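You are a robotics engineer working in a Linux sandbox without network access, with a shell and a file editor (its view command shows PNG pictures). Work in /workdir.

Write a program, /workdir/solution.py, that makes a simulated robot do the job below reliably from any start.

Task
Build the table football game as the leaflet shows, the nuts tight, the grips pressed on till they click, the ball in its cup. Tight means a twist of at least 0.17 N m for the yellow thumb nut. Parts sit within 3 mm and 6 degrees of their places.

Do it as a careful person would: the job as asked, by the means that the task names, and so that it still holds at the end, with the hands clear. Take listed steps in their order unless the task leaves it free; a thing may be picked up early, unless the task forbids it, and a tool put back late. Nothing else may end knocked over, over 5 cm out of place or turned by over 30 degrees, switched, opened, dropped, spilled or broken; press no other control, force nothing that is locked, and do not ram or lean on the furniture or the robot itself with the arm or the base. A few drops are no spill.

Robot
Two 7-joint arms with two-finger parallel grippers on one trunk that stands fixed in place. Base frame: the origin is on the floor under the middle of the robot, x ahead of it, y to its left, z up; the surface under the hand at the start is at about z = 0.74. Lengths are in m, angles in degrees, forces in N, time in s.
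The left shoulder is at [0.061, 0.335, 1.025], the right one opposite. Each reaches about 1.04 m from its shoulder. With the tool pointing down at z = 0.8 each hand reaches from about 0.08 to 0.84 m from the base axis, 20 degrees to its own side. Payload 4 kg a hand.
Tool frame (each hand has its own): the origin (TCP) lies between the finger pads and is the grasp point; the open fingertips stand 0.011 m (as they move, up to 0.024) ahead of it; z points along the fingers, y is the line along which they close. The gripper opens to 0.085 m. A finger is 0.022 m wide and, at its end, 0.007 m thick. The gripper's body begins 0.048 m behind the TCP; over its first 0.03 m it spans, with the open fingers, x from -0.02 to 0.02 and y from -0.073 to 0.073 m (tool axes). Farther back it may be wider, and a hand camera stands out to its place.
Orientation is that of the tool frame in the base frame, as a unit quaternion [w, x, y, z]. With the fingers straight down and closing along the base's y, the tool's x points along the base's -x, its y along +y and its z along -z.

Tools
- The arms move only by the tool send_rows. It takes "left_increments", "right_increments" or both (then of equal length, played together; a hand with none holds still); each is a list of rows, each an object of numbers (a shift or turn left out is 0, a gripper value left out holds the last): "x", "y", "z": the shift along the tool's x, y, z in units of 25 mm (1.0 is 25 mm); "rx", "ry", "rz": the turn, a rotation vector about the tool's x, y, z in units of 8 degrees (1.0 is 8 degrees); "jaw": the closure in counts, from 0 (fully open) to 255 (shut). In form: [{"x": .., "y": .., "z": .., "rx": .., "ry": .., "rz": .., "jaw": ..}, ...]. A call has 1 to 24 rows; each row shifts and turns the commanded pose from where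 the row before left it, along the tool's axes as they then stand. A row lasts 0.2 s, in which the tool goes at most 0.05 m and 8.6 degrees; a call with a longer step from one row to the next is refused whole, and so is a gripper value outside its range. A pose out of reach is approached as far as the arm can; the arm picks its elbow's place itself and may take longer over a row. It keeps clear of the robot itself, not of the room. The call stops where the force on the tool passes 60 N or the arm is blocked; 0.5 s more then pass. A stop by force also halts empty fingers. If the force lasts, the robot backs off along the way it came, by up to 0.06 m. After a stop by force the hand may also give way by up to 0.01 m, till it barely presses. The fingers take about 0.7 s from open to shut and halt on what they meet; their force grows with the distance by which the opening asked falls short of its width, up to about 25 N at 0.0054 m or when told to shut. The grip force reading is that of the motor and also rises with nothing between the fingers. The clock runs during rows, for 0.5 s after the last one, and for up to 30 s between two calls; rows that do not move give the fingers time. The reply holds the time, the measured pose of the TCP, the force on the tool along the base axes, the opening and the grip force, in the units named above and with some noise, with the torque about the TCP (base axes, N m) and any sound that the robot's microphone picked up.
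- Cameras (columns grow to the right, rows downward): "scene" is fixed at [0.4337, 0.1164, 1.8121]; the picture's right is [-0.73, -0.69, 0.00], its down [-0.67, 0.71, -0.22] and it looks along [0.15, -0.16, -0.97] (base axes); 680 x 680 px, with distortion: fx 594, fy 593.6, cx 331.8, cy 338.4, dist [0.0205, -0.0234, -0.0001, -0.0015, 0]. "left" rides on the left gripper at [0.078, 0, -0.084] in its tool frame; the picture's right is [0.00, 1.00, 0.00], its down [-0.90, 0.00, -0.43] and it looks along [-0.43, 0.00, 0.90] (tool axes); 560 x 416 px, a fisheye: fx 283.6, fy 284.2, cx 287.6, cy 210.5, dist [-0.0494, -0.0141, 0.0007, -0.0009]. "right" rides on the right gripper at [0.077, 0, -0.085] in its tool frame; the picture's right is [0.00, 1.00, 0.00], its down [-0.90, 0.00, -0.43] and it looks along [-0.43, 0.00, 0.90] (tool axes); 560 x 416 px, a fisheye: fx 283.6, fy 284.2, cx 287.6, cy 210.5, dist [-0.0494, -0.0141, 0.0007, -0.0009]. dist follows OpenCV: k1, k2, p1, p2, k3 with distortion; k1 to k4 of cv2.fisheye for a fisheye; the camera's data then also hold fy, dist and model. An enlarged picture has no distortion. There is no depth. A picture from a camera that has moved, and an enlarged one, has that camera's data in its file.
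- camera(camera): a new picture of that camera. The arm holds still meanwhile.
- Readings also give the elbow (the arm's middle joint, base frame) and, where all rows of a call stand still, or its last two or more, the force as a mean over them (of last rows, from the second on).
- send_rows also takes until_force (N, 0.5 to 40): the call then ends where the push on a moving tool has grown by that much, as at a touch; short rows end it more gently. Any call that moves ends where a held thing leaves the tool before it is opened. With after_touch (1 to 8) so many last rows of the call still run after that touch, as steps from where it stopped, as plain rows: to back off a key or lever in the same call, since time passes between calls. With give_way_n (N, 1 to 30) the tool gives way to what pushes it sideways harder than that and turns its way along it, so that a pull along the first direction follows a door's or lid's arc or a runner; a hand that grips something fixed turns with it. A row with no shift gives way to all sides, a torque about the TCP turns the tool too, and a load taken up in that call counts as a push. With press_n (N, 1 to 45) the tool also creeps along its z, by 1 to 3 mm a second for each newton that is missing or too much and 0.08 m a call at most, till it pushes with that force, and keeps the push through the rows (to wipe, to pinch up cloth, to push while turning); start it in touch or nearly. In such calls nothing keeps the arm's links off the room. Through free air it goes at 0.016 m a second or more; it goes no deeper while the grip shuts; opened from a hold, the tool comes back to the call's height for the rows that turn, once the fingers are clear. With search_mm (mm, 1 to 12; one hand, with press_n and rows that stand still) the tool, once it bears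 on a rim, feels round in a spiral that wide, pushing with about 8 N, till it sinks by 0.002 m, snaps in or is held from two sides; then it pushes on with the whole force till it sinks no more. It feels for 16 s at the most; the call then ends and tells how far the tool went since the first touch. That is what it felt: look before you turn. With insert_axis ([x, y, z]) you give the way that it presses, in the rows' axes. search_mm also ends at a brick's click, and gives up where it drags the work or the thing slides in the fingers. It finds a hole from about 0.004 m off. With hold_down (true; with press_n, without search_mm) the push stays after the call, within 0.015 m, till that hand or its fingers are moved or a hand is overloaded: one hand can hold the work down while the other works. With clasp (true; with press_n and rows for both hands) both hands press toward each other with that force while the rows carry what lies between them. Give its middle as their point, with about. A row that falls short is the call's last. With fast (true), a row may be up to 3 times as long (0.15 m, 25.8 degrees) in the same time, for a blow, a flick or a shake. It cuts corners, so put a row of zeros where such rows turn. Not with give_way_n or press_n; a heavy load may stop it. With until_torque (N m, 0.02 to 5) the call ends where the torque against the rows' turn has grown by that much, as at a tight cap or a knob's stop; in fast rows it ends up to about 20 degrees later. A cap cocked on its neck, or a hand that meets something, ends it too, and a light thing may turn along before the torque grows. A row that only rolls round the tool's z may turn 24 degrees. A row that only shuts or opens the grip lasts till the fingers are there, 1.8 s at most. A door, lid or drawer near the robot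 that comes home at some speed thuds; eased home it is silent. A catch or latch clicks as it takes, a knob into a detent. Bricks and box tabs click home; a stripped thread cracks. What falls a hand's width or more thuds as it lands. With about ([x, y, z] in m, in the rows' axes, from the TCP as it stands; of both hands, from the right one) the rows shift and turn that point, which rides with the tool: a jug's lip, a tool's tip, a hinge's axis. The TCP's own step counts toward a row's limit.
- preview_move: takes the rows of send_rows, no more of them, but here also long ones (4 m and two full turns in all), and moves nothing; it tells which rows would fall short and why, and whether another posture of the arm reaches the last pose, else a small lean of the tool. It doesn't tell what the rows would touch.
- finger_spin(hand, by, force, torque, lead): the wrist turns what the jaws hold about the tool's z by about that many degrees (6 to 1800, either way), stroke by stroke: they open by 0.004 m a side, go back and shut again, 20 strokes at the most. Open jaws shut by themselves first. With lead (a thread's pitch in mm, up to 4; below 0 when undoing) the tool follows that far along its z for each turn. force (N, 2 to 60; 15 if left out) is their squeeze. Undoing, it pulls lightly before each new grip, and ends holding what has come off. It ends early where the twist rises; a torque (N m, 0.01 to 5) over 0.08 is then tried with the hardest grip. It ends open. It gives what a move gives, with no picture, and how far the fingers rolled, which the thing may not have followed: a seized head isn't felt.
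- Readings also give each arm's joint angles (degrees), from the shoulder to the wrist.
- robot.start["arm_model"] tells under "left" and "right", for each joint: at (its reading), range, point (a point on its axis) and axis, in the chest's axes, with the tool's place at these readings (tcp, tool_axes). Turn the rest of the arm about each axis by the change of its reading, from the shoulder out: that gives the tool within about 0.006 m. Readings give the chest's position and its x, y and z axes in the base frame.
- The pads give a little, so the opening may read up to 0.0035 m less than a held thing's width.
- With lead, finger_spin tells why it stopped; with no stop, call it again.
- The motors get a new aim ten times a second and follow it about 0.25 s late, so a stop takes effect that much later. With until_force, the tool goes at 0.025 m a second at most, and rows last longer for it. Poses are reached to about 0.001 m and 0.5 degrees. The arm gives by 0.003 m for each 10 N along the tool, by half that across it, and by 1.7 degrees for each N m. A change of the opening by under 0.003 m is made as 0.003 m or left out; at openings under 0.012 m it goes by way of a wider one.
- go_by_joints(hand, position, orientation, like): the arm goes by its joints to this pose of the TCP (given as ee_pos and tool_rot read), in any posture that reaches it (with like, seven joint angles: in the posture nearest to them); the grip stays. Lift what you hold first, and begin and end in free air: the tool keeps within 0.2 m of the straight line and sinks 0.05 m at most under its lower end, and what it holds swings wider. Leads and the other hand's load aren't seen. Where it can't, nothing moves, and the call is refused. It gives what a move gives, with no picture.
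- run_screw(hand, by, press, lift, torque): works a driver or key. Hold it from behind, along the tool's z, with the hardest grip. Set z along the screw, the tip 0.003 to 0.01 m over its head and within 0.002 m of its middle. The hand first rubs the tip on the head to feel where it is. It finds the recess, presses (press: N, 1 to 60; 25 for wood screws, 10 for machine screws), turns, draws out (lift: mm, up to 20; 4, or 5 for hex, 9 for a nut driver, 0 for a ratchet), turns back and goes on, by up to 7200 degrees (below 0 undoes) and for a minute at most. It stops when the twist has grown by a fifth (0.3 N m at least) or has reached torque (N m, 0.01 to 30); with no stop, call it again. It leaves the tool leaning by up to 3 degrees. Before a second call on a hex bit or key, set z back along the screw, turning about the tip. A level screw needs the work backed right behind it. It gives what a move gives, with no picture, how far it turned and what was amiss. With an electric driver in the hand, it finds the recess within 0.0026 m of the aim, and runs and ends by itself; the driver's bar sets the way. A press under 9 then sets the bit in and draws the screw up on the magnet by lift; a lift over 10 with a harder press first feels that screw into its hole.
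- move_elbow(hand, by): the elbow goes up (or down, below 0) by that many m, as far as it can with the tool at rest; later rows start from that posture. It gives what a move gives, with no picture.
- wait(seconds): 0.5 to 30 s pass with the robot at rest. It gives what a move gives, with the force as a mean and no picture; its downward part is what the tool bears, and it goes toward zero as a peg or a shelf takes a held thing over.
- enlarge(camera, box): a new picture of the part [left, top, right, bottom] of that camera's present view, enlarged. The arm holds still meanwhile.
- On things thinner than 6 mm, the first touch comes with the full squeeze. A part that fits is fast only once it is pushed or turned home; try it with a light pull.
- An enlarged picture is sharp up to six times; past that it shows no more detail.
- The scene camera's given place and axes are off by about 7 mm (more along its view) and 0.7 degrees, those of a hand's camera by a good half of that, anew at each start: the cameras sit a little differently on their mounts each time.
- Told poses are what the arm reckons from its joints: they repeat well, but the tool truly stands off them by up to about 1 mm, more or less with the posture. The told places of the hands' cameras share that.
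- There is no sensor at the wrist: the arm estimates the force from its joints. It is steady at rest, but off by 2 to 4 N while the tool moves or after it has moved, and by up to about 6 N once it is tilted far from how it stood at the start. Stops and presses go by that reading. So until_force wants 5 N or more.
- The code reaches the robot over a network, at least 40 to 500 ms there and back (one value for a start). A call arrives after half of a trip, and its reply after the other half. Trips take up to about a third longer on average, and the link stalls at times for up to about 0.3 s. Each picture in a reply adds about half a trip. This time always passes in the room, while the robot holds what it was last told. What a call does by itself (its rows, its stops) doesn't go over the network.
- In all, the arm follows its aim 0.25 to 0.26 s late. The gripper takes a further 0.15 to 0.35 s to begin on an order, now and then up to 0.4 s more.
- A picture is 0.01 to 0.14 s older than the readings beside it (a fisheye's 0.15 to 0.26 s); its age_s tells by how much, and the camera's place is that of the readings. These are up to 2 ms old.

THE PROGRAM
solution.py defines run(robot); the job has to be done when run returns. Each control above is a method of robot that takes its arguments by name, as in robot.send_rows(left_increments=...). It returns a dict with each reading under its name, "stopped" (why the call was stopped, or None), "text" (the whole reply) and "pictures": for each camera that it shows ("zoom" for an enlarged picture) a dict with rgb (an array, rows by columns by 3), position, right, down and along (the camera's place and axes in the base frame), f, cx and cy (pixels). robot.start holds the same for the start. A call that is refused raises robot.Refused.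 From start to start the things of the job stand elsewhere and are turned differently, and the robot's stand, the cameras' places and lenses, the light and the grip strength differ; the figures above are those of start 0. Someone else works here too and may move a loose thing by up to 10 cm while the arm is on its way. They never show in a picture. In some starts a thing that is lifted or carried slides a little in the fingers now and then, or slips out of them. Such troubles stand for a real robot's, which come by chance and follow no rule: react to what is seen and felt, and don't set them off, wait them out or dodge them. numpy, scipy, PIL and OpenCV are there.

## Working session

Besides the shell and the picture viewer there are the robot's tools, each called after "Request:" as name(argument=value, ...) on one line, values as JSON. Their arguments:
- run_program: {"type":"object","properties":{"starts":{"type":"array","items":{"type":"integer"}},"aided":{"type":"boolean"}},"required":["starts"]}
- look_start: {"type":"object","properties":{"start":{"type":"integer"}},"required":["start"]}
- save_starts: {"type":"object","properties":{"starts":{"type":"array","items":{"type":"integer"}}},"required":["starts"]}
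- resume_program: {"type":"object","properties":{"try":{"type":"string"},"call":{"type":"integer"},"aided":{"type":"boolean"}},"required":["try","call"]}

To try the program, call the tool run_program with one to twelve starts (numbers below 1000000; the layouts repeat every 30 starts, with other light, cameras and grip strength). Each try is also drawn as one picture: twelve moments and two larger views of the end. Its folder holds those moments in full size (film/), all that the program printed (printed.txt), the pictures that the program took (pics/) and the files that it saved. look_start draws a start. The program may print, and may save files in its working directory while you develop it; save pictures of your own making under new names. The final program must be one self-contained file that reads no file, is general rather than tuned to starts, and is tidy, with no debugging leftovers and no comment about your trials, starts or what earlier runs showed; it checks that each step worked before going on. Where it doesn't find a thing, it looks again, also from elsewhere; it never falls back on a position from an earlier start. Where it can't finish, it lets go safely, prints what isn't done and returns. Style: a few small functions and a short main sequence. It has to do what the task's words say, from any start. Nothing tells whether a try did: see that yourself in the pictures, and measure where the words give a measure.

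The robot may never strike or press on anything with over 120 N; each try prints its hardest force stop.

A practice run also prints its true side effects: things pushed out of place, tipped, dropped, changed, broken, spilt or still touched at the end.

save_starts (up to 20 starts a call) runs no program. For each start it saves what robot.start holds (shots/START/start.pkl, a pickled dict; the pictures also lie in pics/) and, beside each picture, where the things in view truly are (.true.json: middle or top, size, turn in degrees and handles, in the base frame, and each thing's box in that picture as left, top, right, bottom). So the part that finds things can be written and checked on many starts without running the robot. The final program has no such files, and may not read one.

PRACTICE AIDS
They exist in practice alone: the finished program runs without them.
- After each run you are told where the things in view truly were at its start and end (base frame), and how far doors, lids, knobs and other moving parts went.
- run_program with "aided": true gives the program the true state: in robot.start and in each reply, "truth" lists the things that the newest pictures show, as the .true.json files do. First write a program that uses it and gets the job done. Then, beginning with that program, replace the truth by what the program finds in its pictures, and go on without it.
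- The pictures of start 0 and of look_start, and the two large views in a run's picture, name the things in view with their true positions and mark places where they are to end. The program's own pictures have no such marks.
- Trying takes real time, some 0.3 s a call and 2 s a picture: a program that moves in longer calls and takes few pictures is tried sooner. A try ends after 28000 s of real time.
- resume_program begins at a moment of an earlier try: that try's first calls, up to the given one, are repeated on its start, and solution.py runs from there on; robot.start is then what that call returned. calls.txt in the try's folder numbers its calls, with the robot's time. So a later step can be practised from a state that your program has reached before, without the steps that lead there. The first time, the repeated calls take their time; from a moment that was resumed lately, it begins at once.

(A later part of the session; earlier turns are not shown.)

Request:
run_program(starts=[66,64,82,100,102,103,109,115,117,118], aided=true)

```text
start 66: the program ran to its end; ended at 2531 s after 938 calls; force stops 0; side effects: none; picture: runs/029_start66/film.png
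truly, at the start (base frame, m): football cabinet middle [0.741, 0.033, 0.784], turned -94.0 degrees; red defence rod middle [0.713, 0.334, 0.783], turned -90.0 degrees; blue attack rod middle [0.736, 0.294, 0.783], turned 90.0 degrees; red attack rod middle [0.713, 0.426, 0.783], turned -90.0 degrees; blue defence rod middle [0.736, 0.386, 0.783], turned 90.0 degrees; red goal middle [0.651, -0.214, 0.766], turned 101.0 degrees; red score bar middle [0.567, -0.205, 0.757], turned -4.0 degrees; top rail middle [0.503, 0.027, 0.746], turned -92.0 degrees; blue goal middle [0.669, -0.463, 0.766], turned -161.0 degrees; blue score bar middle [0.544, -0.442, 0.757], turned 52.0 degrees; top rail middle [0.595, 0.107, 0.746], turned -88.0 degrees; small ball middle [0.623, 0.36, 0.795], turned -90.0 degrees; red rod grip middle [0.764, -0.314, 0.749], turned -89.0 degrees; blue rod grip middle [0.76, -0.237, 0.749], turned 57.0 degrees; red rod grip middle [0.688, -0.295, 0.749], turned -77.0 degrees; blue rod grip middle [0.588, -0.322, 0.749], turned 109.0 degrees
truly, at the end (base frame, m): football cabinet middle [0.53, -0.054, 0.784], turned -90.0 degrees; red defence rod middle [0.533, 0.044, 0.786], turned -90.0 degrees; blue attack rod middle [0.557, -0.021, 0.786], turned 90.0 degrees; red attack rod middle [0.534, -0.088, 0.786], turned -90.0 degrees; blue defence rod middle [0.556, -0.153, 0.786], turned 90.0 degrees; red goal middle [0.545, 0.103, 0.778], turned 90.0 degrees; red score bar middle [0.545, 0.092, 0.821], turned -90.0 degrees; top rail middle [0.458, -0.055, 0.81], turned -90.0 degrees; blue goal middle [0.544, -0.211, 0.778], turned -90.0 degrees; blue score bar middle [0.544, -0.2, 0.821], turned 90.0 degrees; top rail middle [0.631, -0.054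, 0.81], turned -90.0 degrees; small ball middle [0.437, -0.054, 0.795], turned -90.0 degrees; red rod grip middle [0.407, -0.088, 0.798], turned -90.0 degrees; blue rod grip middle [0.683, -0.153, 0.798], turned 90.0 degrees; red rod grip middle [0.406, 0.045, 0.798], turned -90.0 degrees; blue rod grip middle [0.683, -0.022, 0.798], turned 90.0 degrees
red goal: the fingers missed the top rail
top rail: the top rail slipped out of the fingers
top rail: the top rail slipped out of the fingers
thumb nut: the thumb nut has slid in the fingers

start 64: the program ran to its end; ended at 2619 s after 943 calls; force stops 0; side effects: none; picture: runs/029_start64/film.png
truly, at the start (base frame, m): football cabinet middle [0.658, 0.185, 0.784], turned -89.0 degrees; red defence rod middle [0.663, 0.434, 0.783], turned -90.0 degrees; blue attack rod middle [0.686, 0.394, 0.783], turned 90.0 degrees; red attack rod middle [0.663, 0.526, 0.783], turned -90.0 degrees; blue defence rod middle [0.686, 0.486, 0.783], turned 90.0 degrees; red goal middle [0.814, -0.206, 0.766], turned -88.0 degrees; red score bar middle [0.481, -0.282, 0.757], turned -74.0 degrees; top rail middle [0.458, 0.177, 0.746], turned 91.0 degrees; blue goal middle [0.644, -0.399, 0.766], turned 15.0 degrees; blue score bar middle [0.632, -0.11, 0.757], turned 30.0 degrees; top rail middle [0.502, 0.188, 0.746], turned -93.0 degrees; small ball middle [0.573, 0.46, 0.795], turned -90.0 degrees; red rod grip middle [0.764, -0.072, 0.749], turned -99.0 degrees; blue rod grip middle [0.661, -0.204, 0.749], turned 113.0 degrees; red rod grip middle [0.588, -0.214, 0.749], turned -76.0 degrees; blue rod grip middle [0.514, -0.195, 0.749], turned 65.0 degrees
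truly, at the end (base frame, m): football cabinet middle [0.498, -0.053, 0.784], turned -89.0 degrees; red defence rod middle [0.499, 0.046, 0.786], turned -90.0 degrees; blue attack rod middle [0.523, -0.019, 0.786], turned 90.0 degrees; red attack rod middle [0.5, -0.086, 0.786], turned -89.0 degrees; blue defence rod middle [0.525, -0.151, 0.786], turned 91.0 degrees; red goal middle [0.511, 0.105, 0.778], turned 91.0 degrees; red score bar middle [0.511, 0.094, 0.821], turned -89.0 degrees; top rail middle [0.427, -0.054, 0.81], turned -89.0 degrees; blue goal middle [0.514, -0.209, 0.778], turned -89.0 degrees; blue score bar middle [0.514, -0.198, 0.821], turned -89.0 degrees; top rail middle [0.599, -0.052, 0.81], turned -89.0 degrees; small ball middle [0.405, -0.054, 0.795], turned -90.0 degrees; red rod grip middle [0.373, -0.088, 0.798], turned -89.0 degrees; blue rod grip middle [0.651, -0.149, 0.798], turned 91.0 degrees; red rod grip middle [0.373, 0.045, 0.798], turned -90.0 degrees; blue rod grip middle [0.65, -0.018, 0.798], turned 90.0 degrees
red goal: the thumb nut slipped out of the fingers
red goal: the red goal slipped out of the fingers

start 82: the program ran to its end; ended at 2019 s after 722 calls; force stops 0; side effects: none; picture: runs/029_start82/film.png
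truly, at the start (base frame, m): football cabinet middle [0.69, -0.013, 0.784], turned -87.0 degrees; red defence rod middle [0.663, 0.234, 0.783], turned -90.0 degrees; blue attack rod middle [0.686, 0.194, 0.783], turned 90.0 degrees; red attack rod middle [0.663, 0.326, 0.783], turned -90.0 degrees; blue defence rod middle [0.686, 0.286, 0.783], turned 90.0 degrees; red goal middle [0.644, -0.305, 0.766], turned -10.0 degrees; red score bar middle [0.634, -0.528, 0.757], turned 80.0 degrees; top rail middle [0.46, -0.058, 0.746], turned -94.0 degrees; blue goal middle [0.812, -0.283, 0.766], turned -69.0 degrees; blue score bar middle [0.482, -0.307, 0.757], turned 12.0 degrees; top rail middle [0.516, -0.022, 0.746], turned 88.0 degrees; small ball middle [0.573, 0.26, 0.795], turned -90.0 degrees; red rod grip middle [0.834, -0.405, 0.749], turned -72.0 degrees; blue rod grip middle [0.631, -0.413, 0.749], turned 75.0 degrees; red rod grip middle [0.567, -0.357, 0.749], turned -104.0 degrees; blue rod grip middle [0.548, -0.433, 0.749], turned 72.0 degrees
truly, at the end (base frame, m): football cabinet middle [0.498, -0.058, 0.784], turned -91.0 degrees; red defence rod middle [0.502, 0.041, 0.786], turned -91.0 degrees; blue attack rod middle [0.526, -0.025, 0.786], turned 89.0 degrees; red attack rod middle [0.501, -0.091, 0.786], turned -91.0 degrees; blue defence rod middle [0.524, -0.157, 0.786], turned 89.0 degrees; red goal middle [0.515, 0.099, 0.778], turned 89.0 degrees; red score bar middle [0.515, 0.088, 0.821], turned 89.0 degrees; top rail middle [0.427, -0.057, 0.81], turned -91.0 degrees; blue goal middle [0.511, -0.215, 0.778], turned -91.0 degrees; blue score bar middle [0.51, -0.204, 0.821], turned -91.0 degrees; top rail middle [0.599, -0.06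, 0.81], turned 89.0 degrees; small ball middle [0.406, -0.057, 0.795], turned -91.0 degrees; red rod grip middle [0.375, -0.09, 0.798], turned -91.0 degrees; blue rod grip middle [0.65, -0.159, 0.798], turned 89.0 degrees; red rod grip middle [0.376, 0.043, 0.798], turned -91.0 degrees; blue rod grip middle [0.652, -0.027, 0.798], turned 89.0 degrees

start 100: the program ran to its end; ended at 2377 s after 826 calls; force stops 0; side effects: none; picture: runs/029_start100/film.png
truly, at the start (base frame, m): football cabinet middle [0.679, -0.041, 0.784], turned -91.0 degrees; red defence rod middle [0.663, 0.234, 0.783], turned -90.0 degrees; blue attack rod middle [0.686, 0.194, 0.783], turned 90.0 degrees; red attack rod middle [0.663, 0.326, 0.783], turned -90.0 degrees; blue defence rod middle [0.686, 0.286, 0.783], turned 90.0 degrees; red goal middle [0.611, -0.31, 0.766], turned 68.0 degrees; red score bar middle [0.553, -0.569, 0.757], turned 69.0 degrees; top rail middle [0.449, -0.042, 0.746], turned -87.0 degrees; blue goal middle [0.776, -0.311, 0.766], turned -158.0 degrees; blue score bar middle [0.488, -0.273, 0.757], turned 0.0 degrees; top rail middle [0.511, -0.047, 0.746], turned -87.0 degrees; small ball middle [0.573, 0.26, 0.795], turned -90.0 degrees; red rod grip middle [0.759, -0.404, 0.749], turned -101.0 degrees; blue rod grip middle [0.651, -0.389, 0.749], turned 92.0 degrees; red rod grip middle [0.592, -0.448, 0.749], turned -107.0 degrees; blue rod grip middle [0.55, -0.384, 0.749], turned 80.0 degrees
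truly, at the end (base frame, m): football cabinet middle [0.499, -0.059, 0.784], turned -91.0 degrees; red defence rod middle [0.504, 0.04, 0.786], turned -91.0 degrees; blue attack rod middle [0.527, -0.027, 0.786], turned 89.0 degrees; red attack rod middle [0.502, -0.092, 0.786], turned -91.0 degrees; blue defence rod middle [0.523, -0.159, 0.786], turned 89.0 degrees; red goal middle [0.517, 0.098, 0.778], turned 89.0 degrees; red score bar middle [0.517, 0.086, 0.821], turned 89.0 degrees; top rail middle [0.427, -0.058, 0.81], turned -91.0 degrees; blue goal middle [0.51, -0.217, 0.778], turned -91.0 degrees; blue score bar middle [0.51, -0.206, 0.821], turned -91.0 degrees; top rail middle [0.599, -0.061, 0.81], turned -91.0 degrees; small ball middle [0.406, -0.057, 0.795], turned -92.0 degrees; red rod grip middle [0.376, -0.09, 0.798], turned -91.0 degrees; blue rod grip middle [0.65, -0.161, 0.798], turned 89.0 degrees; red rod grip middle [0.378, 0.043, 0.798], turned -92.0 degrees; blue rod grip middle [0.654, -0.029, 0.798], turned 89.0 degrees
thumb nut: the thumb nut slipped out of the fingers

start 102: the program ran to its end; ended at 3138 s after 1017 calls; force stops 0; side effects: none; picture: runs/029_start102/film.png
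truly, at the start (base frame, m): football cabinet middle [0.717, 0.118, 0.784], turned -86.0 degrees; red defence rod middle [0.714, 0.384, 0.783], turned -90.0 degrees; blue attack rod middle [0.736, 0.344, 0.783], turned 90.0 degrees; red attack rod middle [0.714, 0.476, 0.783], turned -90.0 degrees; blue defence rod middle [0.736, 0.436, 0.783], turned 90.0 degrees; red goal middle [0.716, -0.129, 0.766], turned 90.0 degrees; red score bar middle [0.51, -0.135, 0.757], turned 3.0 degrees; top rail middle [0.506, 0.092, 0.746], turned -84.0 degrees; blue goal middle [0.854, -0.188, 0.766], turned 84.0 degrees; blue score bar middle [0.557, -0.115, 0.757], turned 176.0 degrees; top rail middle [0.567, 0.123, 0.746], turned -88.0 degrees; small ball middle [0.623, 0.41, 0.795], turned -90.0 degrees; red rod grip middle [0.727, -0.195, 0.749], turned -69.0 degrees; blue rod grip middle [0.717, -0.256, 0.749], turned 110.0 degrees; red rod grip middle [0.634, -0.238, 0.749], turned -120.0 degrees; blue rod grip middle [0.56, -0.268, 0.749], turned 85.0 degrees
truly, at the end (base frame, m): football cabinet middle [0.532, -0.046, 0.784], turned -87.0 degrees; red defence rod middle [0.529, 0.053, 0.786], turned -86.0 degrees; blue attack rod middle [0.559, -0.011, 0.786], turned 93.0 degrees; red attack rod middle [0.536, -0.079, 0.786], turned -86.0 degrees; blue defence rod middle [0.566, -0.143, 0.786], turned 93.0 degrees; red goal middle [0.538, 0.112, 0.778], turned 93.0 degrees; red score bar middle [0.537, 0.101, 0.821], turned -87.0 degrees; top rail middle [0.46, -0.05, 0.81], turned -87.0 degrees; blue goal middle [0.555, -0.202, 0.778], turned -87.0 degrees; blue score bar middle [0.555, -0.191, 0.821], turned 93.0 degrees; top rail middle [0.632, -0.04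, 0.81], turned -86.0 degrees; small ball middle [0.439, -0.052, 0.795], turned -86.0 degrees; red rod grip middle [0.41, -0.087, 0.798], turned 94.0 degrees; blue rod grip middle [0.692, -0.136, 0.798], turned 93.0 degrees; red rod grip middle [0.402, 0.045, 0.798], turned -86.0 degrees; blue rod grip middle [0.685, -0.003, 0.798], turned 93.0 degrees
red grip: the red grip doesn't click
red grip: the red grip doesn't click

start 103: the program ran to its end; ended at 2349 s after 837 calls; force stops 0; side effects: none; picture: runs/029_start103/film.png
truly, at the start (base frame, m): football cabinet middle [0.783, -0.005, 0.784], turned 88.0 degrees; red defence rod middle [0.663, 0.284, 0.783], turned -90.0 degrees; blue attack rod middle [0.686, 0.244, 0.783], turned 90.0 degrees; red attack rod middle [0.663, 0.376, 0.783], turned -90.0 degrees; blue defence rod middle [0.686, 0.336, 0.783], turned 90.0 degrees; red goal middle [0.674, -0.253, 0.766], turned 18.0 degrees; red score bar middle [0.658, -0.443, 0.757], turned -169.0 degrees; top rail middle [0.475, 0.052, 0.746], turned -93.0 degrees; blue goal middle [0.579, -0.12, 0.766], turned 113.0 degrees; blue score bar middle [0.558, -0.238, 0.757], turned -31.0 degrees; top rail middle [0.513, 0.01, 0.746], turned -90.0 degrees; small ball middle [0.573, 0.31, 0.795], turned -90.0 degrees; red rod grip middle [0.721, -0.332, 0.749], turned -71.0 degrees; blue rod grip middle [0.636, -0.332, 0.749], turned 83.0 degrees; red rod grip middle [0.552, -0.337, 0.749], turned -115.0 degrees; blue rod grip middle [0.523, -0.404, 0.749], turned 75.0 degrees
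truly, at the end (base frame, m): football cabinet middle [0.528, -0.06, 0.784], turned 89.0 degrees; red defence rod middle [0.526, -0.158, 0.786], turned 89.0 degrees; blue attack rod middle [0.502, -0.092, 0.786], turned -91.0 degrees; red attack rod middle [0.526, -0.027, 0.786], turned 89.0 degrees; blue defence rod middle [0.503, 0.04, 0.786], turned -91.0 degrees; red goal middle [0.512, -0.217, 0.778], turned -91.0 degrees; red score bar middle [0.512, -0.206, 0.821], turned -91.0 degrees; top rail middle [0.427, -0.059, 0.81], turned -91.0 degrees; blue goal middle [0.515, 0.098, 0.778], turned 89.0 degrees; blue score bar middle [0.516, 0.086, 0.821], turned -91.0 degrees; top rail middle [0.6, -0.06, 0.81], turned -90.0 degrees; small ball middle [0.621, -0.061, 0.795], turned -86.0 degrees; red rod grip middle [0.652, -0.159, 0.798], turned 89.0 degrees; blue rod grip middle [0.377, 0.041, 0.798], turned -91.0 degrees; red rod grip middle [0.653, -0.028, 0.798], turned 89.0 degrees; blue rod grip middle [0.375, -0.091, 0.798], turned -91.0 degrees
thumb nut: the thumb nut has slid in the fingers

start 109: the program ran to its end; ended at 2423 s after 923 calls; force stops 0; side effects: none; picture: runs/029_start109/film.png
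truly, at the start (base frame, m): football cabinet middle [0.723, -0.033, 0.784], turned -78.0 degrees; red defence rod middle [0.663, 0.234, 0.783], turned -90.0 degrees; blue attack rod middle [0.686, 0.194, 0.783], turned 90.0 degrees; red attack rod middle [0.663, 0.326, 0.783], turned -90.0 degrees; blue defence rod middle [0.686, 0.286, 0.783], turned 90.0 degrees; red goal middle [0.567, -0.286, 0.766], turned 7.0 degrees; red score bar middle [0.758, -0.457, 0.757], turned -100.0 degrees; top rail middle [0.476, 0.081, 0.746], turned -89.0 degrees; blue goal middle [0.903, -0.294, 0.766], turned 129.0 degrees; blue score bar middle [0.491, -0.547, 0.757], turned 55.0 degrees; top rail middle [0.533, -0.063, 0.746], turned -88.0 degrees; small ball middle [0.573, 0.26, 0.795], turned -90.0 degrees; red rod grip middle [0.719, -0.381, 0.749], turned -93.0 degrees; blue rod grip middle [0.739, -0.289, 0.749], turned 57.0 degrees; red rod grip middle [0.626, -0.449, 0.749], turned -114.0 degrees; blue rod grip middle [0.553, -0.439, 0.749], turned 74.0 degrees
truly, at the end (base frame, m): football cabinet middle [0.498, -0.06, 0.784], turned -91.0 degrees; red defence rod middle [0.503, 0.037, 0.786], turned -91.0 degrees; blue attack rod middle [0.525, -0.03, 0.786], turned 89.0 degrees; red attack rod middle [0.501, -0.094, 0.786], turned -91.0 degrees; blue defence rod middle [0.524, -0.159, 0.786], turned 89.0 degrees; red goal middle [0.516, 0.097, 0.778], turned 89.0 degrees; red score bar middle [0.516, 0.085, 0.821], turned -91.0 degrees; top rail middle [0.427, -0.059, 0.81], turned -91.0 degrees; blue goal middle [0.511, -0.218, 0.778], turned -91.0 degrees; blue score bar middle [0.51, -0.206, 0.821], turned 89.0 degrees; top rail middle [0.598, -0.062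, 0.81], turned -91.0 degrees; small ball middle [0.406, -0.059, 0.795], turned -91.0 degrees; red rod grip middle [0.374, -0.092, 0.798], turned -91.0 degrees; blue rod grip middle [0.651, -0.162, 0.798], turned 89.0 degrees; red rod grip middle [0.376, 0.04, 0.798], turned -91.0 degrees; blue rod grip middle [0.652, -0.031, 0.798], turned 89.0 degrees
red goal: something is in the way of the red goal
red goal: the red goal slipped out of the fingers
red goal: the red goal slipped out of the fingers

start 115: the program ran to its end; ended at 2247 s after 816 calls; force stops 0; side effects: none; picture: runs/029_start115/film.png
truly, at the start (base frame, m): football cabinet middle [0.701, -0.001, 0.784], turned -77.0 degrees; red defence rod middle [0.664, 0.284, 0.783], turned -90.0 degrees; blue attack rod middle [0.686, 0.244, 0.783], turned 90.0 degrees; red attack rod middle [0.664, 0.376, 0.783], turned -90.0 degrees; blue defence rod middle [0.686, 0.336, 0.783], turned 90.0 degrees; red goal middle [0.712, -0.272, 0.766], turned -158.0 degrees; red score bar middle [0.495, -0.242, 0.757], turned -176.0 degrees; top rail middle [0.473, 0.039, 0.746], turned -87.0 degrees; blue goal middle [0.884, -0.255, 0.766], turned 95.0 degrees; blue score bar middle [0.534, -0.429, 0.757], turned 95.0 degrees; top rail middle [0.518, 0.01, 0.746], turned -89.0 degrees; small ball middle [0.573, 0.31, 0.795], turned -90.0 degrees; red rod grip middle [0.714, -0.346, 0.749], turned -89.0 degrees; blue rod grip middle [0.629, -0.365, 0.749], turned 76.0 degrees; red rod grip middle [0.554, -0.359, 0.749], turned -106.0 degrees; blue rod grip middle [0.477, -0.37, 0.749], turned 79.0 degrees
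truly, at the end (base frame, m): football cabinet middle [0.499, -0.058, 0.784], turned -91.0 degrees; red defence rod middle [0.504, 0.04, 0.786], turned -91.0 degrees; blue attack rod middle [0.526, -0.025, 0.786], turned 90.0 degrees; red attack rod middle [0.501, -0.091, 0.786], turned -90.0 degrees; blue defence rod middle [0.524, -0.158, 0.786], turned 90.0 degrees; red goal middle [0.516, 0.099, 0.778], turned 89.0 degrees; red score bar middle [0.516, 0.088, 0.821], turned 89.0 degrees; top rail middle [0.428, -0.058, 0.81], turned -90.0 degrees; blue goal middle [0.512, -0.215, 0.778], turned -91.0 degrees; blue score bar middle [0.512, -0.204, 0.821], turned 89.0 degrees; top rail middle [0.599, -0.059, 0.81], turned -91.0 degrees; small ball middle [0.407, -0.057, 0.795], turned -91.0 degrees; red rod grip middle [0.375, -0.09, 0.798], turned -90.0 degrees; blue rod grip middle [0.651, -0.158, 0.798], turned 90.0 degrees; red rod grip middle [0.377, 0.042, 0.798], turned -91.0 degrees; blue rod grip middle [0.652, -0.026, 0.798], turned 90.0 degrees
red goal: the fingers missed the thumb nut

start 117: the program ran to its end; ended at 2247 s after 833 calls; force stops 0; side effects: none; picture: runs/029_start117/film.png
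truly, at the start (base frame, m): football cabinet middle [0.673, 0.062, 0.784], turned -93.0 degrees; red defence rod middle [0.663, 0.334, 0.783], turned -90.0 degrees; blue attack rod middle [0.686, 0.294, 0.783], turned 90.0 degrees; red attack rod middle [0.663, 0.426, 0.783], turned -90.0 degrees; blue defence rod middle [0.686, 0.386, 0.783], turned 90.0 degrees; red goal middle [0.617, -0.232, 0.766], turned -87.0 degrees; red score bar middle [0.565, -0.403, 0.757], turned -34.0 degrees; top rail middle [0.447, 0.155, 0.746], turned -90.0 degrees; blue goal middle [0.69, -0.378, 0.766], turned 42.0 degrees; blue score bar middle [0.619, -0.172, 0.757], turned 79.0 degrees; top rail middle [0.518, 0.065, 0.746], turned -88.0 degrees; small ball middle [0.573, 0.36, 0.795], turned -90.0 degrees; red rod grip middle [0.73, -0.284, 0.749], turned -85.0 degrees; blue rod grip middle [0.656, -0.285, 0.749], turned 96.0 degrees; red rod grip middle [0.476, -0.173, 0.749], turned -88.0 degrees; blue rod grip middle [0.472, -0.221, 0.749], turned 84.0 degrees
truly, at the end (base frame, m): football cabinet middle [0.498, -0.057, 0.784], turned -90.0 degrees; red defence rod middle [0.5, 0.042, 0.786], turned -90.0 degrees; blue attack rod middle [0.524, -0.024, 0.786], turned 90.0 degrees; red attack rod middle [0.502, -0.09, 0.786], turned -90.0 degrees; blue defence rod middle [0.523, -0.157, 0.786], turned 90.0 degrees; red goal middle [0.513, 0.1, 0.778], turned 90.0 degrees; red score bar middle [0.513, 0.088, 0.821], turned -90.0 degrees; top rail middle [0.427, -0.058, 0.81], turned -90.0 degrees; blue goal middle [0.511, -0.214, 0.778], turned -90.0 degrees; blue score bar middle [0.511, -0.203, 0.821], turned 90.0 degrees; top rail middle [0.599, -0.058,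 0.81], turned -91.0 degrees; small ball middle [0.405, -0.057, 0.795], turned -90.0 degrees; red rod grip middle [0.375, -0.09, 0.798], turned -90.0 degrees; blue rod grip middle [0.651, -0.025, 0.798], turned 90.0 degrees; red rod grip middle [0.373, 0.043, 0.798], turned -90.0 degrees; blue rod grip middle [0.65, -0.157, 0.798], turned 90.0 degrees
red goal: the top rail slipped out of the fingers

start 118: the program ran to its end; ended at 2286 s after 816 calls; force stops 0; side effects: none; picture: runs/029_start118/film.png
truly, at the start (base frame, m): football cabinet middle [0.73, 0.047, 0.784], turned -69.0 degrees; red defence rod middle [0.663, 0.334, 0.783], turned -90.0 degrees; blue attack rod middle [0.686, 0.294, 0.783], turned 90.0 degrees; red attack rod middle [0.663, 0.426, 0.783], turned -90.0 degrees; blue defence rod middle [0.686, 0.386, 0.783], turned 90.0 degrees; red goal middle [0.541, -0.223, 0.766], turned -5.0 degrees; red score bar middle [0.477, -0.179, 0.757], turned -6.0 degrees; top rail middle [0.459, 0.049, 0.746], turned -90.0 degrees; blue goal middle [0.58, -0.469, 0.766], turned -3.0 degrees; blue score bar middle [0.507, -0.393, 0.757], turned 100.0 degrees; top rail middle [0.531, 0.107, 0.746], turned -92.0 degrees; small ball middle [0.573, 0.36, 0.795], turned -90.0 degrees; red rod grip middle [0.737, -0.228, 0.749], turned -100.0 degrees; blue rod grip middle [0.741, -0.337, 0.749], turned 91.0 degrees; red rod grip middle [0.652, -0.258, 0.749], turned -95.0 degrees; blue rod grip middle [0.498, -0.32, 0.749], turned 67.0 degrees
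truly, at the end (base frame, m): football cabinet middle [0.499, -0.057, 0.784], turned -90.0 degrees; red defence rod middle [0.502, 0.042, 0.786], turned -90.0 degrees; blue attack rod middle [0.526, -0.024, 0.786], turned 90.0 degrees; red attack rod middle [0.501, -0.089, 0.786], turned -90.0 degrees; blue defence rod middle [0.527, -0.155, 0.786], turned 90.0 degrees; red goal middle [0.513, 0.1, 0.778], turned 90.0 degrees; red score bar middle [0.514, 0.09, 0.821], turned -90.0 degrees; top rail middle [0.428, -0.058, 0.81], turned -90.0 degrees; blue goal middle [0.514, -0.214, 0.778], turned -90.0 degrees; blue score bar middle [0.514, -0.203, 0.821], turned 90.0 degrees; top rail middle [0.6, -0.056, 0.81], turned -90.0 degrees; small ball middle [0.406, -0.058, 0.795], turned -91.0 degrees; red rod grip middle [0.374, -0.09, 0.798], turned -90.0 degrees; blue rod grip middle [0.653, -0.155, 0.798], turned 90.0 degrees; red rod grip middle [0.376, 0.041, 0.798], turned -90.0 degrees; blue rod grip middle [0.652, -0.024, 0.798], turned 90.0 degrees
red goal: no way down to the top rail (stopped in row 3 (left hand): the force on the tool changed by as much as was asked)
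```

```bash
cd /workdir/runs/029_start102; awk '/STATE 11/{f=1} /STATE 14/{f=0} f' log.txt | grep -vE "review|squeeze" | cut -c1-200 | awk '!/feel/ || n++%6==0' | head -90
```

```text
#557 t2059 STATE 11
#557 t2059 route red grip right 0.1889 18.5 [666.3 -481.4 767.4 y21.1] [404.0 -85.4 816.7 y-0.1] True
#560 t2066 inspect red grip 0.7688 0.5949 [670.3 -479.4 749.2 y-158.6] (0.0006477,0.3137)
#563 t2075 grasp red grip 0.0189 18.5
#565 t2077 hold red grip 0.7424 0.9512 0.936 [-0.11  0.56 -0.  ] [ 0.    0.56 -0.41] 0.3933 TRUE [-0.47  1.15 -0.36] {'yaw': -68.0, 'tilt': 90} [-0.19  0.94  0.  ]
#570 t2089 cabinet 0.7216 [546.2 -53.3 740.0 y-90.1] [ 0.33  0.24 -0.  ] -0.07603
#571 t2089 hold red grip 0.9506 0.9489 0.9546 [ 0.01 -0.06 -0.  ] [ 0.17 -0.05 -0.69] 0.7652 TRUE [-0.73 -0.02  0.58] {'yaw': -90.0, 'tilt': 91} [-0.22  1.    0.  ]
#573 t2096 back 0.9943 [689.2 -80.4 811.1 y-0.1 s25.0]
#578 t2110 rod backed l [669.3 -80.4 811.4 y-0.1 s25.0] off [ 0.  -0.   0.1] F [ 1.1 -0.1  0.5] T [-0.14, 0.21, 0.14] o 0 28 J [ 18  66 -19  47  -6  58 -22] None
#579 t2113 feel 0 12.75 [-12.75  -0.35  -0.62] [ 0.5 -0.5 -1.6]
#610 t2172 TROUBLE the red grip doesn't click
#617 t2197 set down r [668.0 -479.9 768.5 y21.2 s0.5] off [0. 0. 0.] F [ 1.5 -0.8  0.7] T [0.17, 0.44, 0.14] o 0.0184 34.7 J [-15  58  -2  64   2  57  34] stopped in row 3 (right hand): the force on t
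#648 t2265 locate cabinet (0.3947,[545.9 -48.9 740.0 y-88.6]) (0,None) tilted (0,None)
#648 t2265 locate cabinet (0.3107,[546.3 -48.7 740.0 y-88.5]) (0,None) tilted (0,None)
#656 t2303 locate cabinet (0.3957,[546.0 -48.8 740.0 y-88.6]) (0,None) tilted (0,None)
#666 t2334 locate red grip (0.7694,[663.6 -457.9 749.2 y-159.0]) (0.7509,[664.2 -457.7 749.2 y21.0]) (0.1023,[641.3 -466.4 749.2 y20.7]) tilted (0,None)
#666 t2334 route red grip right 0.1766 18.5 [659.8 -459.4 767.4 y21.0] [404.8 -84.9 816.7 y1.4] True
#669 t2343 inspect red grip 0.2214 0.2091 [663.7 -458.6 749.2 y-157.5] (0.0006852,1.504)
#671 t2346 inspect red grip 0.3788 0.3291 [663.4 -458.5 749.2 y-158.8] (0.0006125,0.1859)
#674 t2356 grasp red grip 0.0197 18.5
#676 t2358 hold red grip 0.6235 0.6772 0.7839 [ 0.27  0.94 -0.  ] [ 1.1   0.47 -3.26] 3.447 TRUE [ 0.36  0.5  -0.95] {'yaw': 111.0, 'tilt': 90} [-0.22  1.    0.  ]
#681 t2370 cabinet 0.7212 [546.9 -50.2 740.0 y-88.6] [ 1.38  0.87 -0.  ] -0.0182
#682 t2370 hold red grip 0.8608 0.8654 0.8644 [-0.06  0.01 -0.  ] [ 0.23 -0.01 -0.47] -0.3143 TRUE [-2.88  0.5   3.15] {'yaw': 89.0, 'tilt': 87} [-0.22  1.    0.  ]
#684 t2377 back 0.9752 [690.5 -73.4 811.2 y1.4 s25.0]
#689 t2391 rod backed l [670.4 -73.4 811.8 y1.3 s25.2] off [-0.   0.2  0.3] F [ 0.9 -1.4 -0.5] T [0.03, 0.1, 0.06] o 0 27.7 J [ 17  65 -20  50  -5  56 -23] None
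#694 t2402 feel 2 4.946 [-4.92 -1.3  -0.37] [ 2.1 -1.   0.5]
#719 t2449 TROUBLE the red grip doesn't click
#726 t2474 set down r [657.9 -460.3 768.0 y20.9 s2.9] off [0. 0. 0.] F [3.1 0.5 0.6] T [-0.04, 0.47, 0.09] o 0.0192 35 J [-18  60 -14  63  16  61  23] stopped in row 3 (right hand): the force on the t
#755 t2537 locate cabinet (0.3798,[546.4 -44.9 740.0 y-86.9]) (0,None) tilted (0,None)
#755 t2537 locate cabinet (0.2844,[545.4 -44.7 740.0 y-86.4]) (0,None) tilted (0,None)
#763 t2572 locate cabinet (0.3834,[546.4 -44.9 740.0 y-86.9]) (0,None) tilted (0,None)
#773 t2603 locate red grip (0.7545,[658.2 -457.7 749.2 y-158.8]) (0.7088,[658.9 -457.4 749.2 y21.2]) (0.04613,[667.2 -435.9 749.2 y110.7]) tilted (0,None)
#773 t2603 route red grip right 0.1704 18.5 [654.5 -459.2 767.4 y21.2] [406.3 -85.1 816.7 y3.1] True
#776 t2610 inspect red grip 0.7717 0.5992 [658.6 -458.5 749.2 y-158.9] (0.0008123,0.04784)
#779 t2619 grasp red grip 0.0184 18.5
#781 t2621 hold red grip 0.8218 0.987 0.9951 [ 0.26  0.45 -0.  ] [ 0.37  0.44 -0.29] 0.1291 TRUE [0.01 0.63 0.26] {'yaw': 112.0, 'tilt': 90} [-0.22  1.    0.  ]
#786 t2633 cabinet 0.832 [547.0 -46.2 740.0 y-87.0] [ 1.35  0.55 -0.  ] -0.07773
#787 t2633 hold red grip 0.9303 0.9439 0.934 [ 0.01 -0.03 -0.  ] [ 0.13 -0.03 -0.43] 0.3756 TRUE [-1.42  0.43  0.63] {'yaw': 93.0, 'tilt': 90} [-0.19  1.07  0.  ]
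#790 t2642 back 0.9579 [691.2 -65.4 811.2 y3.0 s25.0]
#797 t2660 rod backed l [671.2 -66.3 811.1 y2.7 s25.1] off [-0.   0.1 -0.1] F [ 0.2 -0.7 -0.6] T [-0.18, -0.02, 0.07] o 0 24.7 J [ 17  64 -19  51  -6  55 -23] None
#811 t2686 SOUND heard: snap
#822 t2707 STATE 12
#822 t2707 route red grip right 0.3067 18.5 [718.5 -422.0 767.4 y-30.1] [400.0 44.3 816.7 y3.0] True
#826 t2719 inspect red grip 0.703 0.6462 [722.0 -422.8 749.2 y149.3] (0.001184,0.5258)
#829 t2728 grasp red grip 0.0184 18.5
#831 t2730 hold red grip 0.4584 0.9627 0.967 [ 1.24  0.41 -0.  ] [ 1.36  0.41 -0.04] -0.3465 TRUE [-0.37 -0.7  -0.12] {'yaw': -121.0, 'tilt': 90} [-0.19  1.07  0.  ]
#836 t2742 cabinet 0.8306 [547.0 -46.4 740.0 y-86.8] [ 0.11 -0.03 -0.  ] 0.1479
#837 t2742 hold red grip 0.9361 0.9351 0.9464 [ 0.04  0.02 -0.  ] [ 0.36 -0.01 -0.54] -0.2549 TRUE [-0.98  0.4   0.23] {'yaw': -87.0, 'tilt': 90} [-0.1   1.17  0.  ]
#841 t2752 back 0.8983 [684.0 65.4 811.2 y3.2 s25.0]
#844 t2762 rod backed l [664.1 64.0 811.4 y3.5 s25.0] off [ 0.  -0.1  0.1] F [ 0.2 -0.3  0. ] T [-0.07, 0.11, 0.05] o 0 25.6 J [  4  58 -19  67 -10  50 -11] None
#852 t2778 SOUND heard: snap
#863 t2797 STATE 13
#863 t2797 route blue grip right 1.398 18.5 [721.1 -254.3 767.4 y19.3] [694.1 -136.5 816.7 y3.2] True
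#867 t2808 inspect blue grip 0.9047 0.5969 [717.8 -256.8 749.2 y19.2] (0.001258,0.1036)
#870 t2817 grasp blue grip 0.0184 18.5
#872 t2819 hold blue grip 0.8983 0.9189 0.9362 [-0.06  0.38 -0.  ] [ 0.19  0.35 -0.17] -0.544 TRUE [ 0.15 -0.63  0.05] {'yaw': 109.0, 'tilt': 90} [-0.1   1.17  0.  ]
#876 t2830 cabinet 0.8147 [546.7 -45.2 740.0 y-86.9] [-1.19 -0.22 -0.  ] -0.07424
#877 t2830 hold blue grip 0.8642 0.8731 0.8959 [-0.    0.02 -0.  ] [ 0.27 -0.04 -0.17] -0.6634 TRUE [-0.79 -0.26 -0.59] {'yaw': 93.0, 'tilt': 90} [-0.16  1.26  0.  ]
#881 t2840 back 0.8626 [408.8 -144.9 811.2 y3.1 s25.0]
#884 t2851 rod backed l [429.5 -143.9 811.2 y3.3 s25.0] off [ 0.3 -0.  -0. ] F [-2.  -0.3 -0.2] T [-0.43, -0.32, 0.38] o 0 25.4 J [ 29  47 -23  94  -1  23 -45] None
#892 t2866 SOUND heard: snap
```

View /workdir/runs/029_start102/film.png

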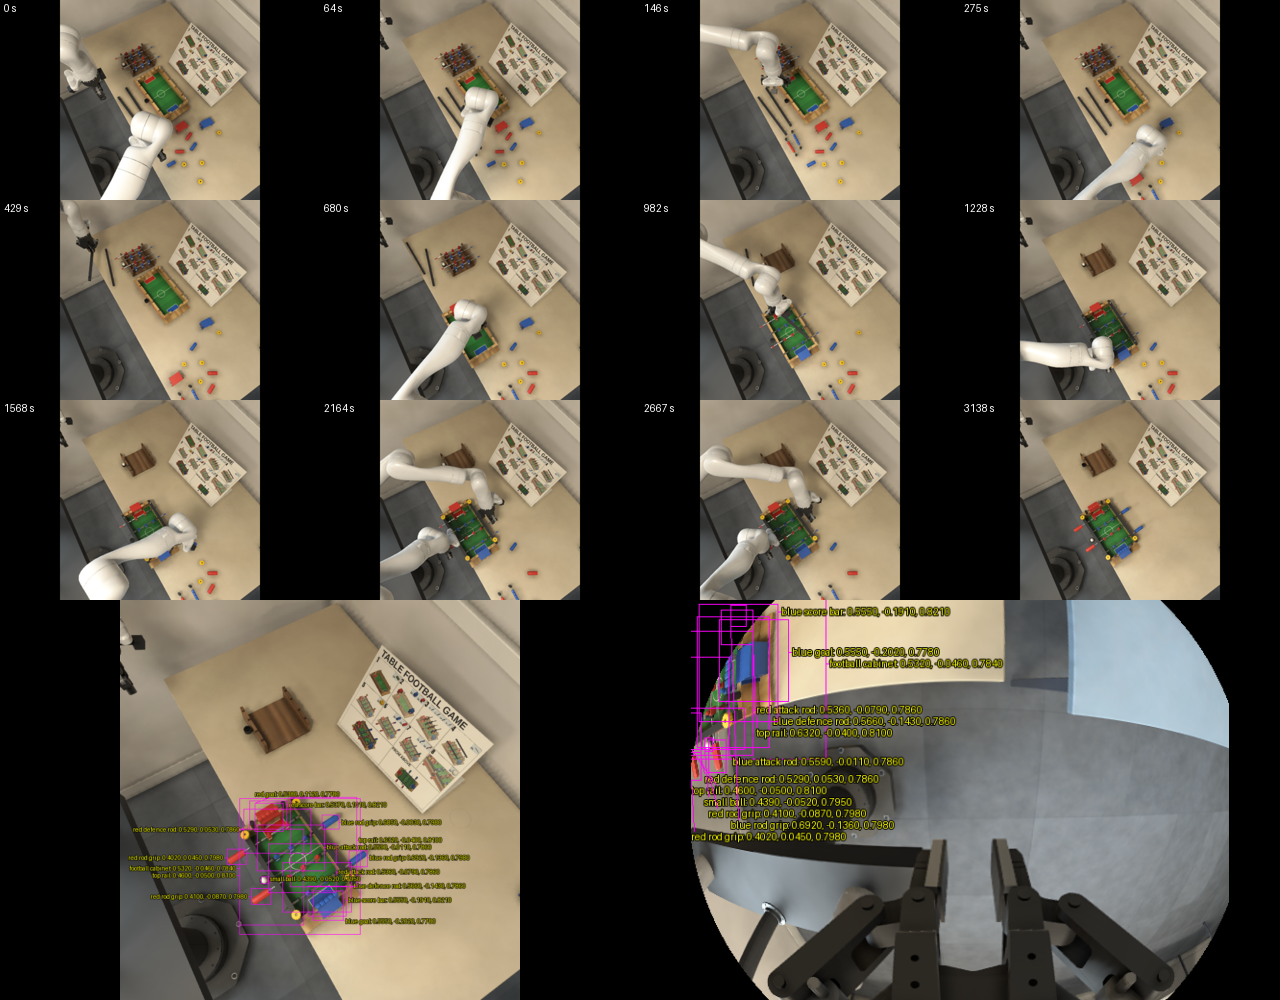

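```bash
cd /workdir/runs/029_start102; awk '/STATE 11/{f=1} /STATE 13/{f=0} f' log.txt | grep -E "feel|squeeze|SOUND|backed|TROUBLE|STOPP" | cut -c1-130; cd ..; for r in 029*; do echo $r $(awk '/STATE 11/{f=1} /STATE 15/{f=0} f' $r/log.txt | grep -E "feel|SOUND" | awk '/feel/{n=$4} /SOUND/{printf "%s ", n}'); done
```

```text
#578 t2110 rod backed l [669.3 -80.4 811.4 y-0.1 s25.0] off [ 0.  -0.   0.1] F [ 1.1 -0.1  0.5] T [-0.14, 0.21, 0.14] o 0 28 J [ 1
#579 t2113 feel 0 12.75 [-12.75  -0.35  -0.62] [ 0.5 -0.5 -1.6]
#581 t2117 feel 1 10.86 [-10.85   0.95   0.48] [ 0.4 -1.3 -1.3]
#583 t2121 feel 2 6.949 [-6.95 -1.45 -0.12] [ 2.1 -1.8 -0.3]
#585 t2125 feel 3 3.856 [-3.85  1.05 -0.42] [ 0.6 -2.4 -1.8]
#586 t2127 squeeze right [398.4 -84.0 816.9 y-0.2 s0.4] [ 0.1 -1.5 -0.6]
#587 t2129 squeeze left [681.2 -78.9 816.6 y0.7 s25.6] [ 4.3 -2.4 -0.3]
#588 t2130 squeeze right [398.3 -84.1 816.8 y-0.2] [-4.9 -0.9  0.2]
#589 t2132 squeeze left [681.1 -78.6 817.8 y0.8 s25.7] [ 9.3 -4.  -0.8]
#590 t2133 squeeze right [398.6 -84.1 816.3 y-0.1 s0.5] [-11.3  -0.4  -0.2]
#591 t2135 squeeze left [681.4 -78.4 819.9 y0.8 s25.8] [14.7 -5.8 -2.2]
#592 t2137 squeeze right [398.1 -84.5 816.3 y-0.0 s0.7] [-16.   -1.3   1.7]
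#593 t2138 squeeze left [681.4 -78.0 820.0 y1.1 s26.0] [19.5 -6.6 -2.6]
#594 t2140 squeeze right [398.3 -84.5 816.0 y0.0 s1.1] [-20.2  -1.9   3.3]
#595 t2141 squeeze left [681.3 -76.0 820.1 y1.2 s26.1] [22.7 -6.8 -2.4]
#596 t2143 squeeze right [398.8 -84.2 815.4 y-0.0 s1.4] [-23.6  -2.2   2.5]
#597 t2145 squeeze left [681.3 -74.4 820.6 y1.3 s26.0] [26.3 -6.8 -3. ]
#598 t2146 squeeze right [399.7 -83.8 814.8 y0.1 s1.6] [-26.9  -1.2   4. ]
#599 t2148 squeeze left [681.1 -73.2 822.1 y1.4 s26.0] [28.9 -4.7 -2.8]
#600 t2150 squeeze right [399.9 -83.8 814.0 y0.2 s2.0] [-30.3  -1.2   3.4]
#601 t2151 squeeze left [681.8 -71.8 822.6 y1.5 s26.2] [32.8 -4.5 -2.4]
#610 t2172 TROUBLE the red grip doesn't click
#689 t2391 rod backed l [670.4 -73.4 811.8 y1.3 s25.2] off [-0.   0.2  0.3] F [ 0.9 -1.4 -0.5] T [0.03, 0.1, 0.06] o 0 27.7 J [ 17
#690 t2394 feel 0 12.91 [-12.92   0.2    0.13] [ 0.7 -0.8 -3.1]
#692 t2398 feel 1 8.413 [-8.42 -0.   -0.37] [ 1.  -0.6  0.1]
#694 t2402 feel 2 4.946 [-4.92 -1.3  -0.37] [ 2.1 -1.   0.5]
#695 t2404 squeeze right [397.3 -87.3 813.8 y1.8 s3.3] [-2.3 -1.  -1.7]
#696 t2406 squeeze left [679.7 -72.3 816.7 y1.9 s25.5] [ 4.  -1.6  0. ]
#697 t2407 squeeze right [397.4 -87.3 813.4 y1.9 s3.6] [-6.9 -2.4  0. ]
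#698 t2409 squeeze left [680.2 -72.1 818.8 y2.0 s25.7] [ 8.3 -2.9  0.2]
#699 t2411 squeeze right [397.9 -87.8 813.2 y1.6 s3.9] [-11.   -2.2  -0.2]
#700 t2412 squeeze left [680.7 -72.0 819.2 y2.2 s25.8] [13.3 -3.8  0.5]
#701 t2414 squeeze right [398.0 -87.9 812.8 y1.7 s4.1] [-14.6  -2.6   0.6]
#702 t2416 squeeze left [680.0 -70.4 819.1 y2.4 s25.8] [17.8 -3.3  0.7]
#703 t2417 squeeze right [398.2 -87.7 811.7 y1.7 s4.5] [-19.4  -3.9  -2.2]
#704 t2419 squeeze left [679.9 -68.4 819.2 y2.5 s25.8] [21.4 -2.7  1.1]
#705 t2420 squeeze right [399.4 -87.9 810.7 y1.8 s4.8] [-21.1  -1.8  -2.3]
#706 t2422 squeeze left [679.7 -66.8 819.7 y2.6 s25.9] [25.4 -2.4 -2.3]
#707 t2424 squeeze right [400.7 -88.1 809.3 y1.8 s5.1] [-23.9  -2.   -3.1]
#708 t2425 squeeze left [678.8 -65.2 820.7 y2.7 s25.8] [27.9 -1.  -1.9]
#709 t2427 squeeze right [400.6 -88.2 809.5 y1.9 s5.4] [-27.3  -2.9  -1.7]
#710 t2428 squeeze left [679.3 -64.3 821.0 y2.9 s26.0] [31.3 -0.5 -1.8]
#719 t2449 TROUBLE the red grip doesn't click
#797 t2660 rod backed l [671.2 -66.3 811.1 y2.7 s25.1] off [-0.   0.1 -0.1] F [ 0.2 -0.7 -0.6] T [-0.18, -0.02, 0.07] o 0 24.7 J [
#798 t2663 feel 0 12.66 [-12.63  -0.97   0.25] [ 2.7 -1.7 -1.4]
#800 t2667 feel 1 9.762 [-9.83  1.03  1.15] [ 0.5 -1.4 -0.8]
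#802 t2671 feel 2 -3.614 [ 3.67 -0.97 -0.25] [ 0.9 -0.3  0.5]
#803 t2673 squeeze right [408.8 -87.2 816.7 y3.0 s0.4] [ 2.4 -0.1  0.4]
#804 t2675 squeeze left [674.4 -65.8 813.5 y2.9 s25.4] [-0.1 -0.8  0.2]
#805 t2676 squeeze right [411.5 -86.5 816.7 y3.1 s0.3] [ 0.3 -1.9 -0.7]
#806 t2678 squeeze left [673.2 -65.5 814.2 y3.2 s25.4] [ 4.7 -0.9 -0.4]
#807 t2679 squeeze right [411.6 -87.5 816.4 y3.2 s0.5] [-5.6 -3.1 -1. ]
#808 t2681 squeeze left [673.0 -65.4 815.1 y3.3 s25.4] [ 8.1 -2.5  0.1]
#809 t2683 squeeze right [411.6 -87.0 816.3 y3.3 s0.5] [-11.5  -2.7   0.9]
#810 t2684 squeeze left [673.8 -65.1 816.5 y3.4 s25.6] [12.9 -2.8 -0.8]
#811 t2686 SOUND heard: snap
#811 t2686 squeeze right [412.8 -86.7 816.5 y3.4 s0.5] [-14.5  -2.3   1.8]
#844 t2762 rod backed l [664.1 64.0 811.4 y3.5 s25.0] off [ 0.  -0.1  0.1] F [ 0.2 -0.3  0. ] T [-0.07, 0.11, 0.05] o 0 25.6 J [  
#845 t2766 feel 0 -3.395 [ 3.35  0.87 -0.27] [ 2.6 -0.4  1. ]
#846 t2768 squeeze right [400.7 44.7 816.6 y3.0 s0.3] [-0.1 -0.1 -1. ]
#847 t2770 squeeze left [663.2 64.8 812.0 y3.5 s25.0] [ 4.7 -0.6 -1. ]
#848 t2771 squeeze right [400.3 44.9 816.5 y3.2 s0.3] [-3.8 -1.6 -0.5]
#849 t2773 squeeze left [663.2 65.5 813.1 y3.5 s25.0] [ 8.1 -0.2 -0.9]
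#850 t2774 squeeze right [400.6 45.0 816.1 y3.3 s0.6] [-7.6  0.3  0. ]
#851 t2776 squeeze left [662.7 65.5 814.5 y3.6 s25.1] [11.8 -0.9  0.1]
#852 t2778 SOUND heard: snap
#852 t2778 squeeze right [401.0 45.5 816.4 y3.4 s0.6] [-12.1  -1.8   0.4]
029_start100 0 0 2 0
029_start102 2 0 0 0
029_start103 0 0 0 0
029_start109 0 0 0 0
029_start115 0 0 0 0
029_start117 2 0 0 0
029_start118 0 0 1 0
029_start64 3 0 0 0
029_start66 0 0 0 1
029_start82 0 0 0 0
```

```bash
cd /workdir/runs; for r in 029_start{66,109,103,118,115}; do echo "== $r"; grep -v review $r/log.txt | grep -B3 TROUBLE | grep -v "^--" | cut -c1-190; done
```

```text
== 029_start66
#104 t253 route top rail left 0.3982 14 [593.6 167.0 766.3 y-88.3] [582.0 551.5 766.3 y-15.0] True
#107 t258 inspect top rail 0.4837 0 [594.6 106.9 740.0 y91.7] (0.000859,0.06095)
#111 t267 grasp top rail 0 14
#111 t267 TROUBLE the fingers missed the top rail
#380 t799 inspect top rail 0.474 0 [500.5 347.2 740.0 y-90.1] (0.000893,0.06517)
#384 t808 grasp top rail 0.014 14
#385 t810 STOPPED stopped in row 6 (left hand): the held thing left the tool; the commanded pose is now the measured one
#385 t810 TROUBLE the top rail slipped out of the fingers
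#424 t891 inspect top rail 0.4588 0 [503.1 350.8 740.0 y88.6] (0.0006075,0.063)
#427 t899 grasp top rail 0.014 14
#428 t901 STOPPED stopped in row 5 (left hand): the held thing left the tool; the commanded pose is now the measured one
#428 t901 TROUBLE the top rail slipped out of the fingers
#590 t1551 hold thumb nut 0.937 0.9435 0.9273 [ 0.03  0.03 -0.  ] [-0.1   0.06 -2.22] 4.998 no truth [ 0.24 -0.23 -0.  ]
#594 t1559 cabinet 0.7773 [546.8 -55.7 740.0 y-90.9] [0.62 0.26 0.  ] -0.002836
#595 t1559 hold thumb nut 0.08169 0.5745 0.9454 [-2.4   0.14 -0.  ] [ 0.19  0.1  -5.45] 3.208 no truth [ 0.25 -0.22 -0.  ]
#595 t1559 TROUBLE the thumb nut has slid in the fingers
== 029_start109
#58 t140 grasp red goal 0.074 74
#60 t142 hold red goal 0.5825 0.9092 0.925 [-0.83 -0.28 -0.  ] [-0.38 -0.3  -0.45] -0.7803 TRUE [ 0.16 -2.26  0.37] {'yaw': 7.0, 'tilt': 0} [0. 0. 0.]
#62 t148 set down r [556.9 -331.2 778.1 y6.9 s0.4] off [0. 0. 0.] F [ 0.6 -0.6  0.4] T [0.25, 0.28, 0.15] o 0.074 40 J [-12  46 -18  95  20  42  -9] stopped in row 3 (right hand): the force 
#62 t148 TROUBLE something is in the way of the red goal
#226 t493 grasp red goal 0.0608 61
#228 t495 hold red goal 0.604 0.9712 0.9896 [-0.82  0.14 -0.  ] [-0.49  0.09 -0.33] -0.09567 TRUE [-0.05 -1.23  0.06] {'yaw': 5.0, 'tilt': 0} [-0.52 -0.24 -0.  ]
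#229 t498 STOPPED stopped in row 13 (right hand): the held thing left the tool; the commanded pose is now the measured one
#229 t498 TROUBLE the red goal slipped out of the fingers
#295 t670 grasp red goal 0.074 74
#297 t672 hold red goal 0.6903 0.8695 0.934 [ 0.69 -0.05 -0.  ] [ 0.85 -0.05 -0.62] 0.4753 TRUE [ 0.65 -0.27 -0.67] {'yaw': 171.0, 'tilt': 90} [-0.93 -0.17 -0.  ]
#299 t679 STOPPED stopped in row 6 (right hand): the held thing left the tool; the commanded pose is now the measured one
#299 t679 TROUBLE the red goal slipped out of the fingers
== 029_start103
#472 t1139 hold thumb nut 0.9081 0.9218 0.8994 [-0.17  0.15 -0.  ] [-0.39  0.   -1.91] 4.771 no truth [-0.17 -0.22 -0.  ]
#476 t1148 cabinet 0.6919 [513.1 -59.9 740.0 y89.4] [-0.7   0.95  0.  ] -0.1962
#477 t1148 hold thumb nut 0.106 0.7078 0.9068 [-2.21 -0.09 -0.  ] [-0.65 -0.15 -4.91] 5.682 no truth [-0.17 -0.2  -0.  ]
#477 t1148 TROUBLE the thumb nut has slid in the fingers
== 029_start118
#103 t250 route top rail left 0.08457 14 [460.0 -10.0 766.3 y-90.2] [448.0 278.0 766.3 y-90.0] True
#107 t262 inspect top rail 0.3516 0 [458.5 50.0 740.0 y89.9] (0.00175,0.006595)
#109 t264 inspect top rail 0.4432 0 [458.5 50.0 740.0 y89.9] (0.001737,0.004595)
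#111 t271 TROUBLE no way down to the top rail (stopped in row 3 (left hand): the force on the tool changed by as much as was asked)
== 029_start115
#62 t157 route thumb nut right 0.08272 24 [622.5 -238.9 768.4 y14.6] [642.0 -300.0 768.4 y14.6] True
#65 t165 inspect thumb nut 0.4082 0 [622.1 -239.4 740.0 y14.6] (0.0005846,1.566e-05)
#68 t172 grasp thumb nut 0 24
#68 t172 TROUBLE the fingers missed the thumb nut
```

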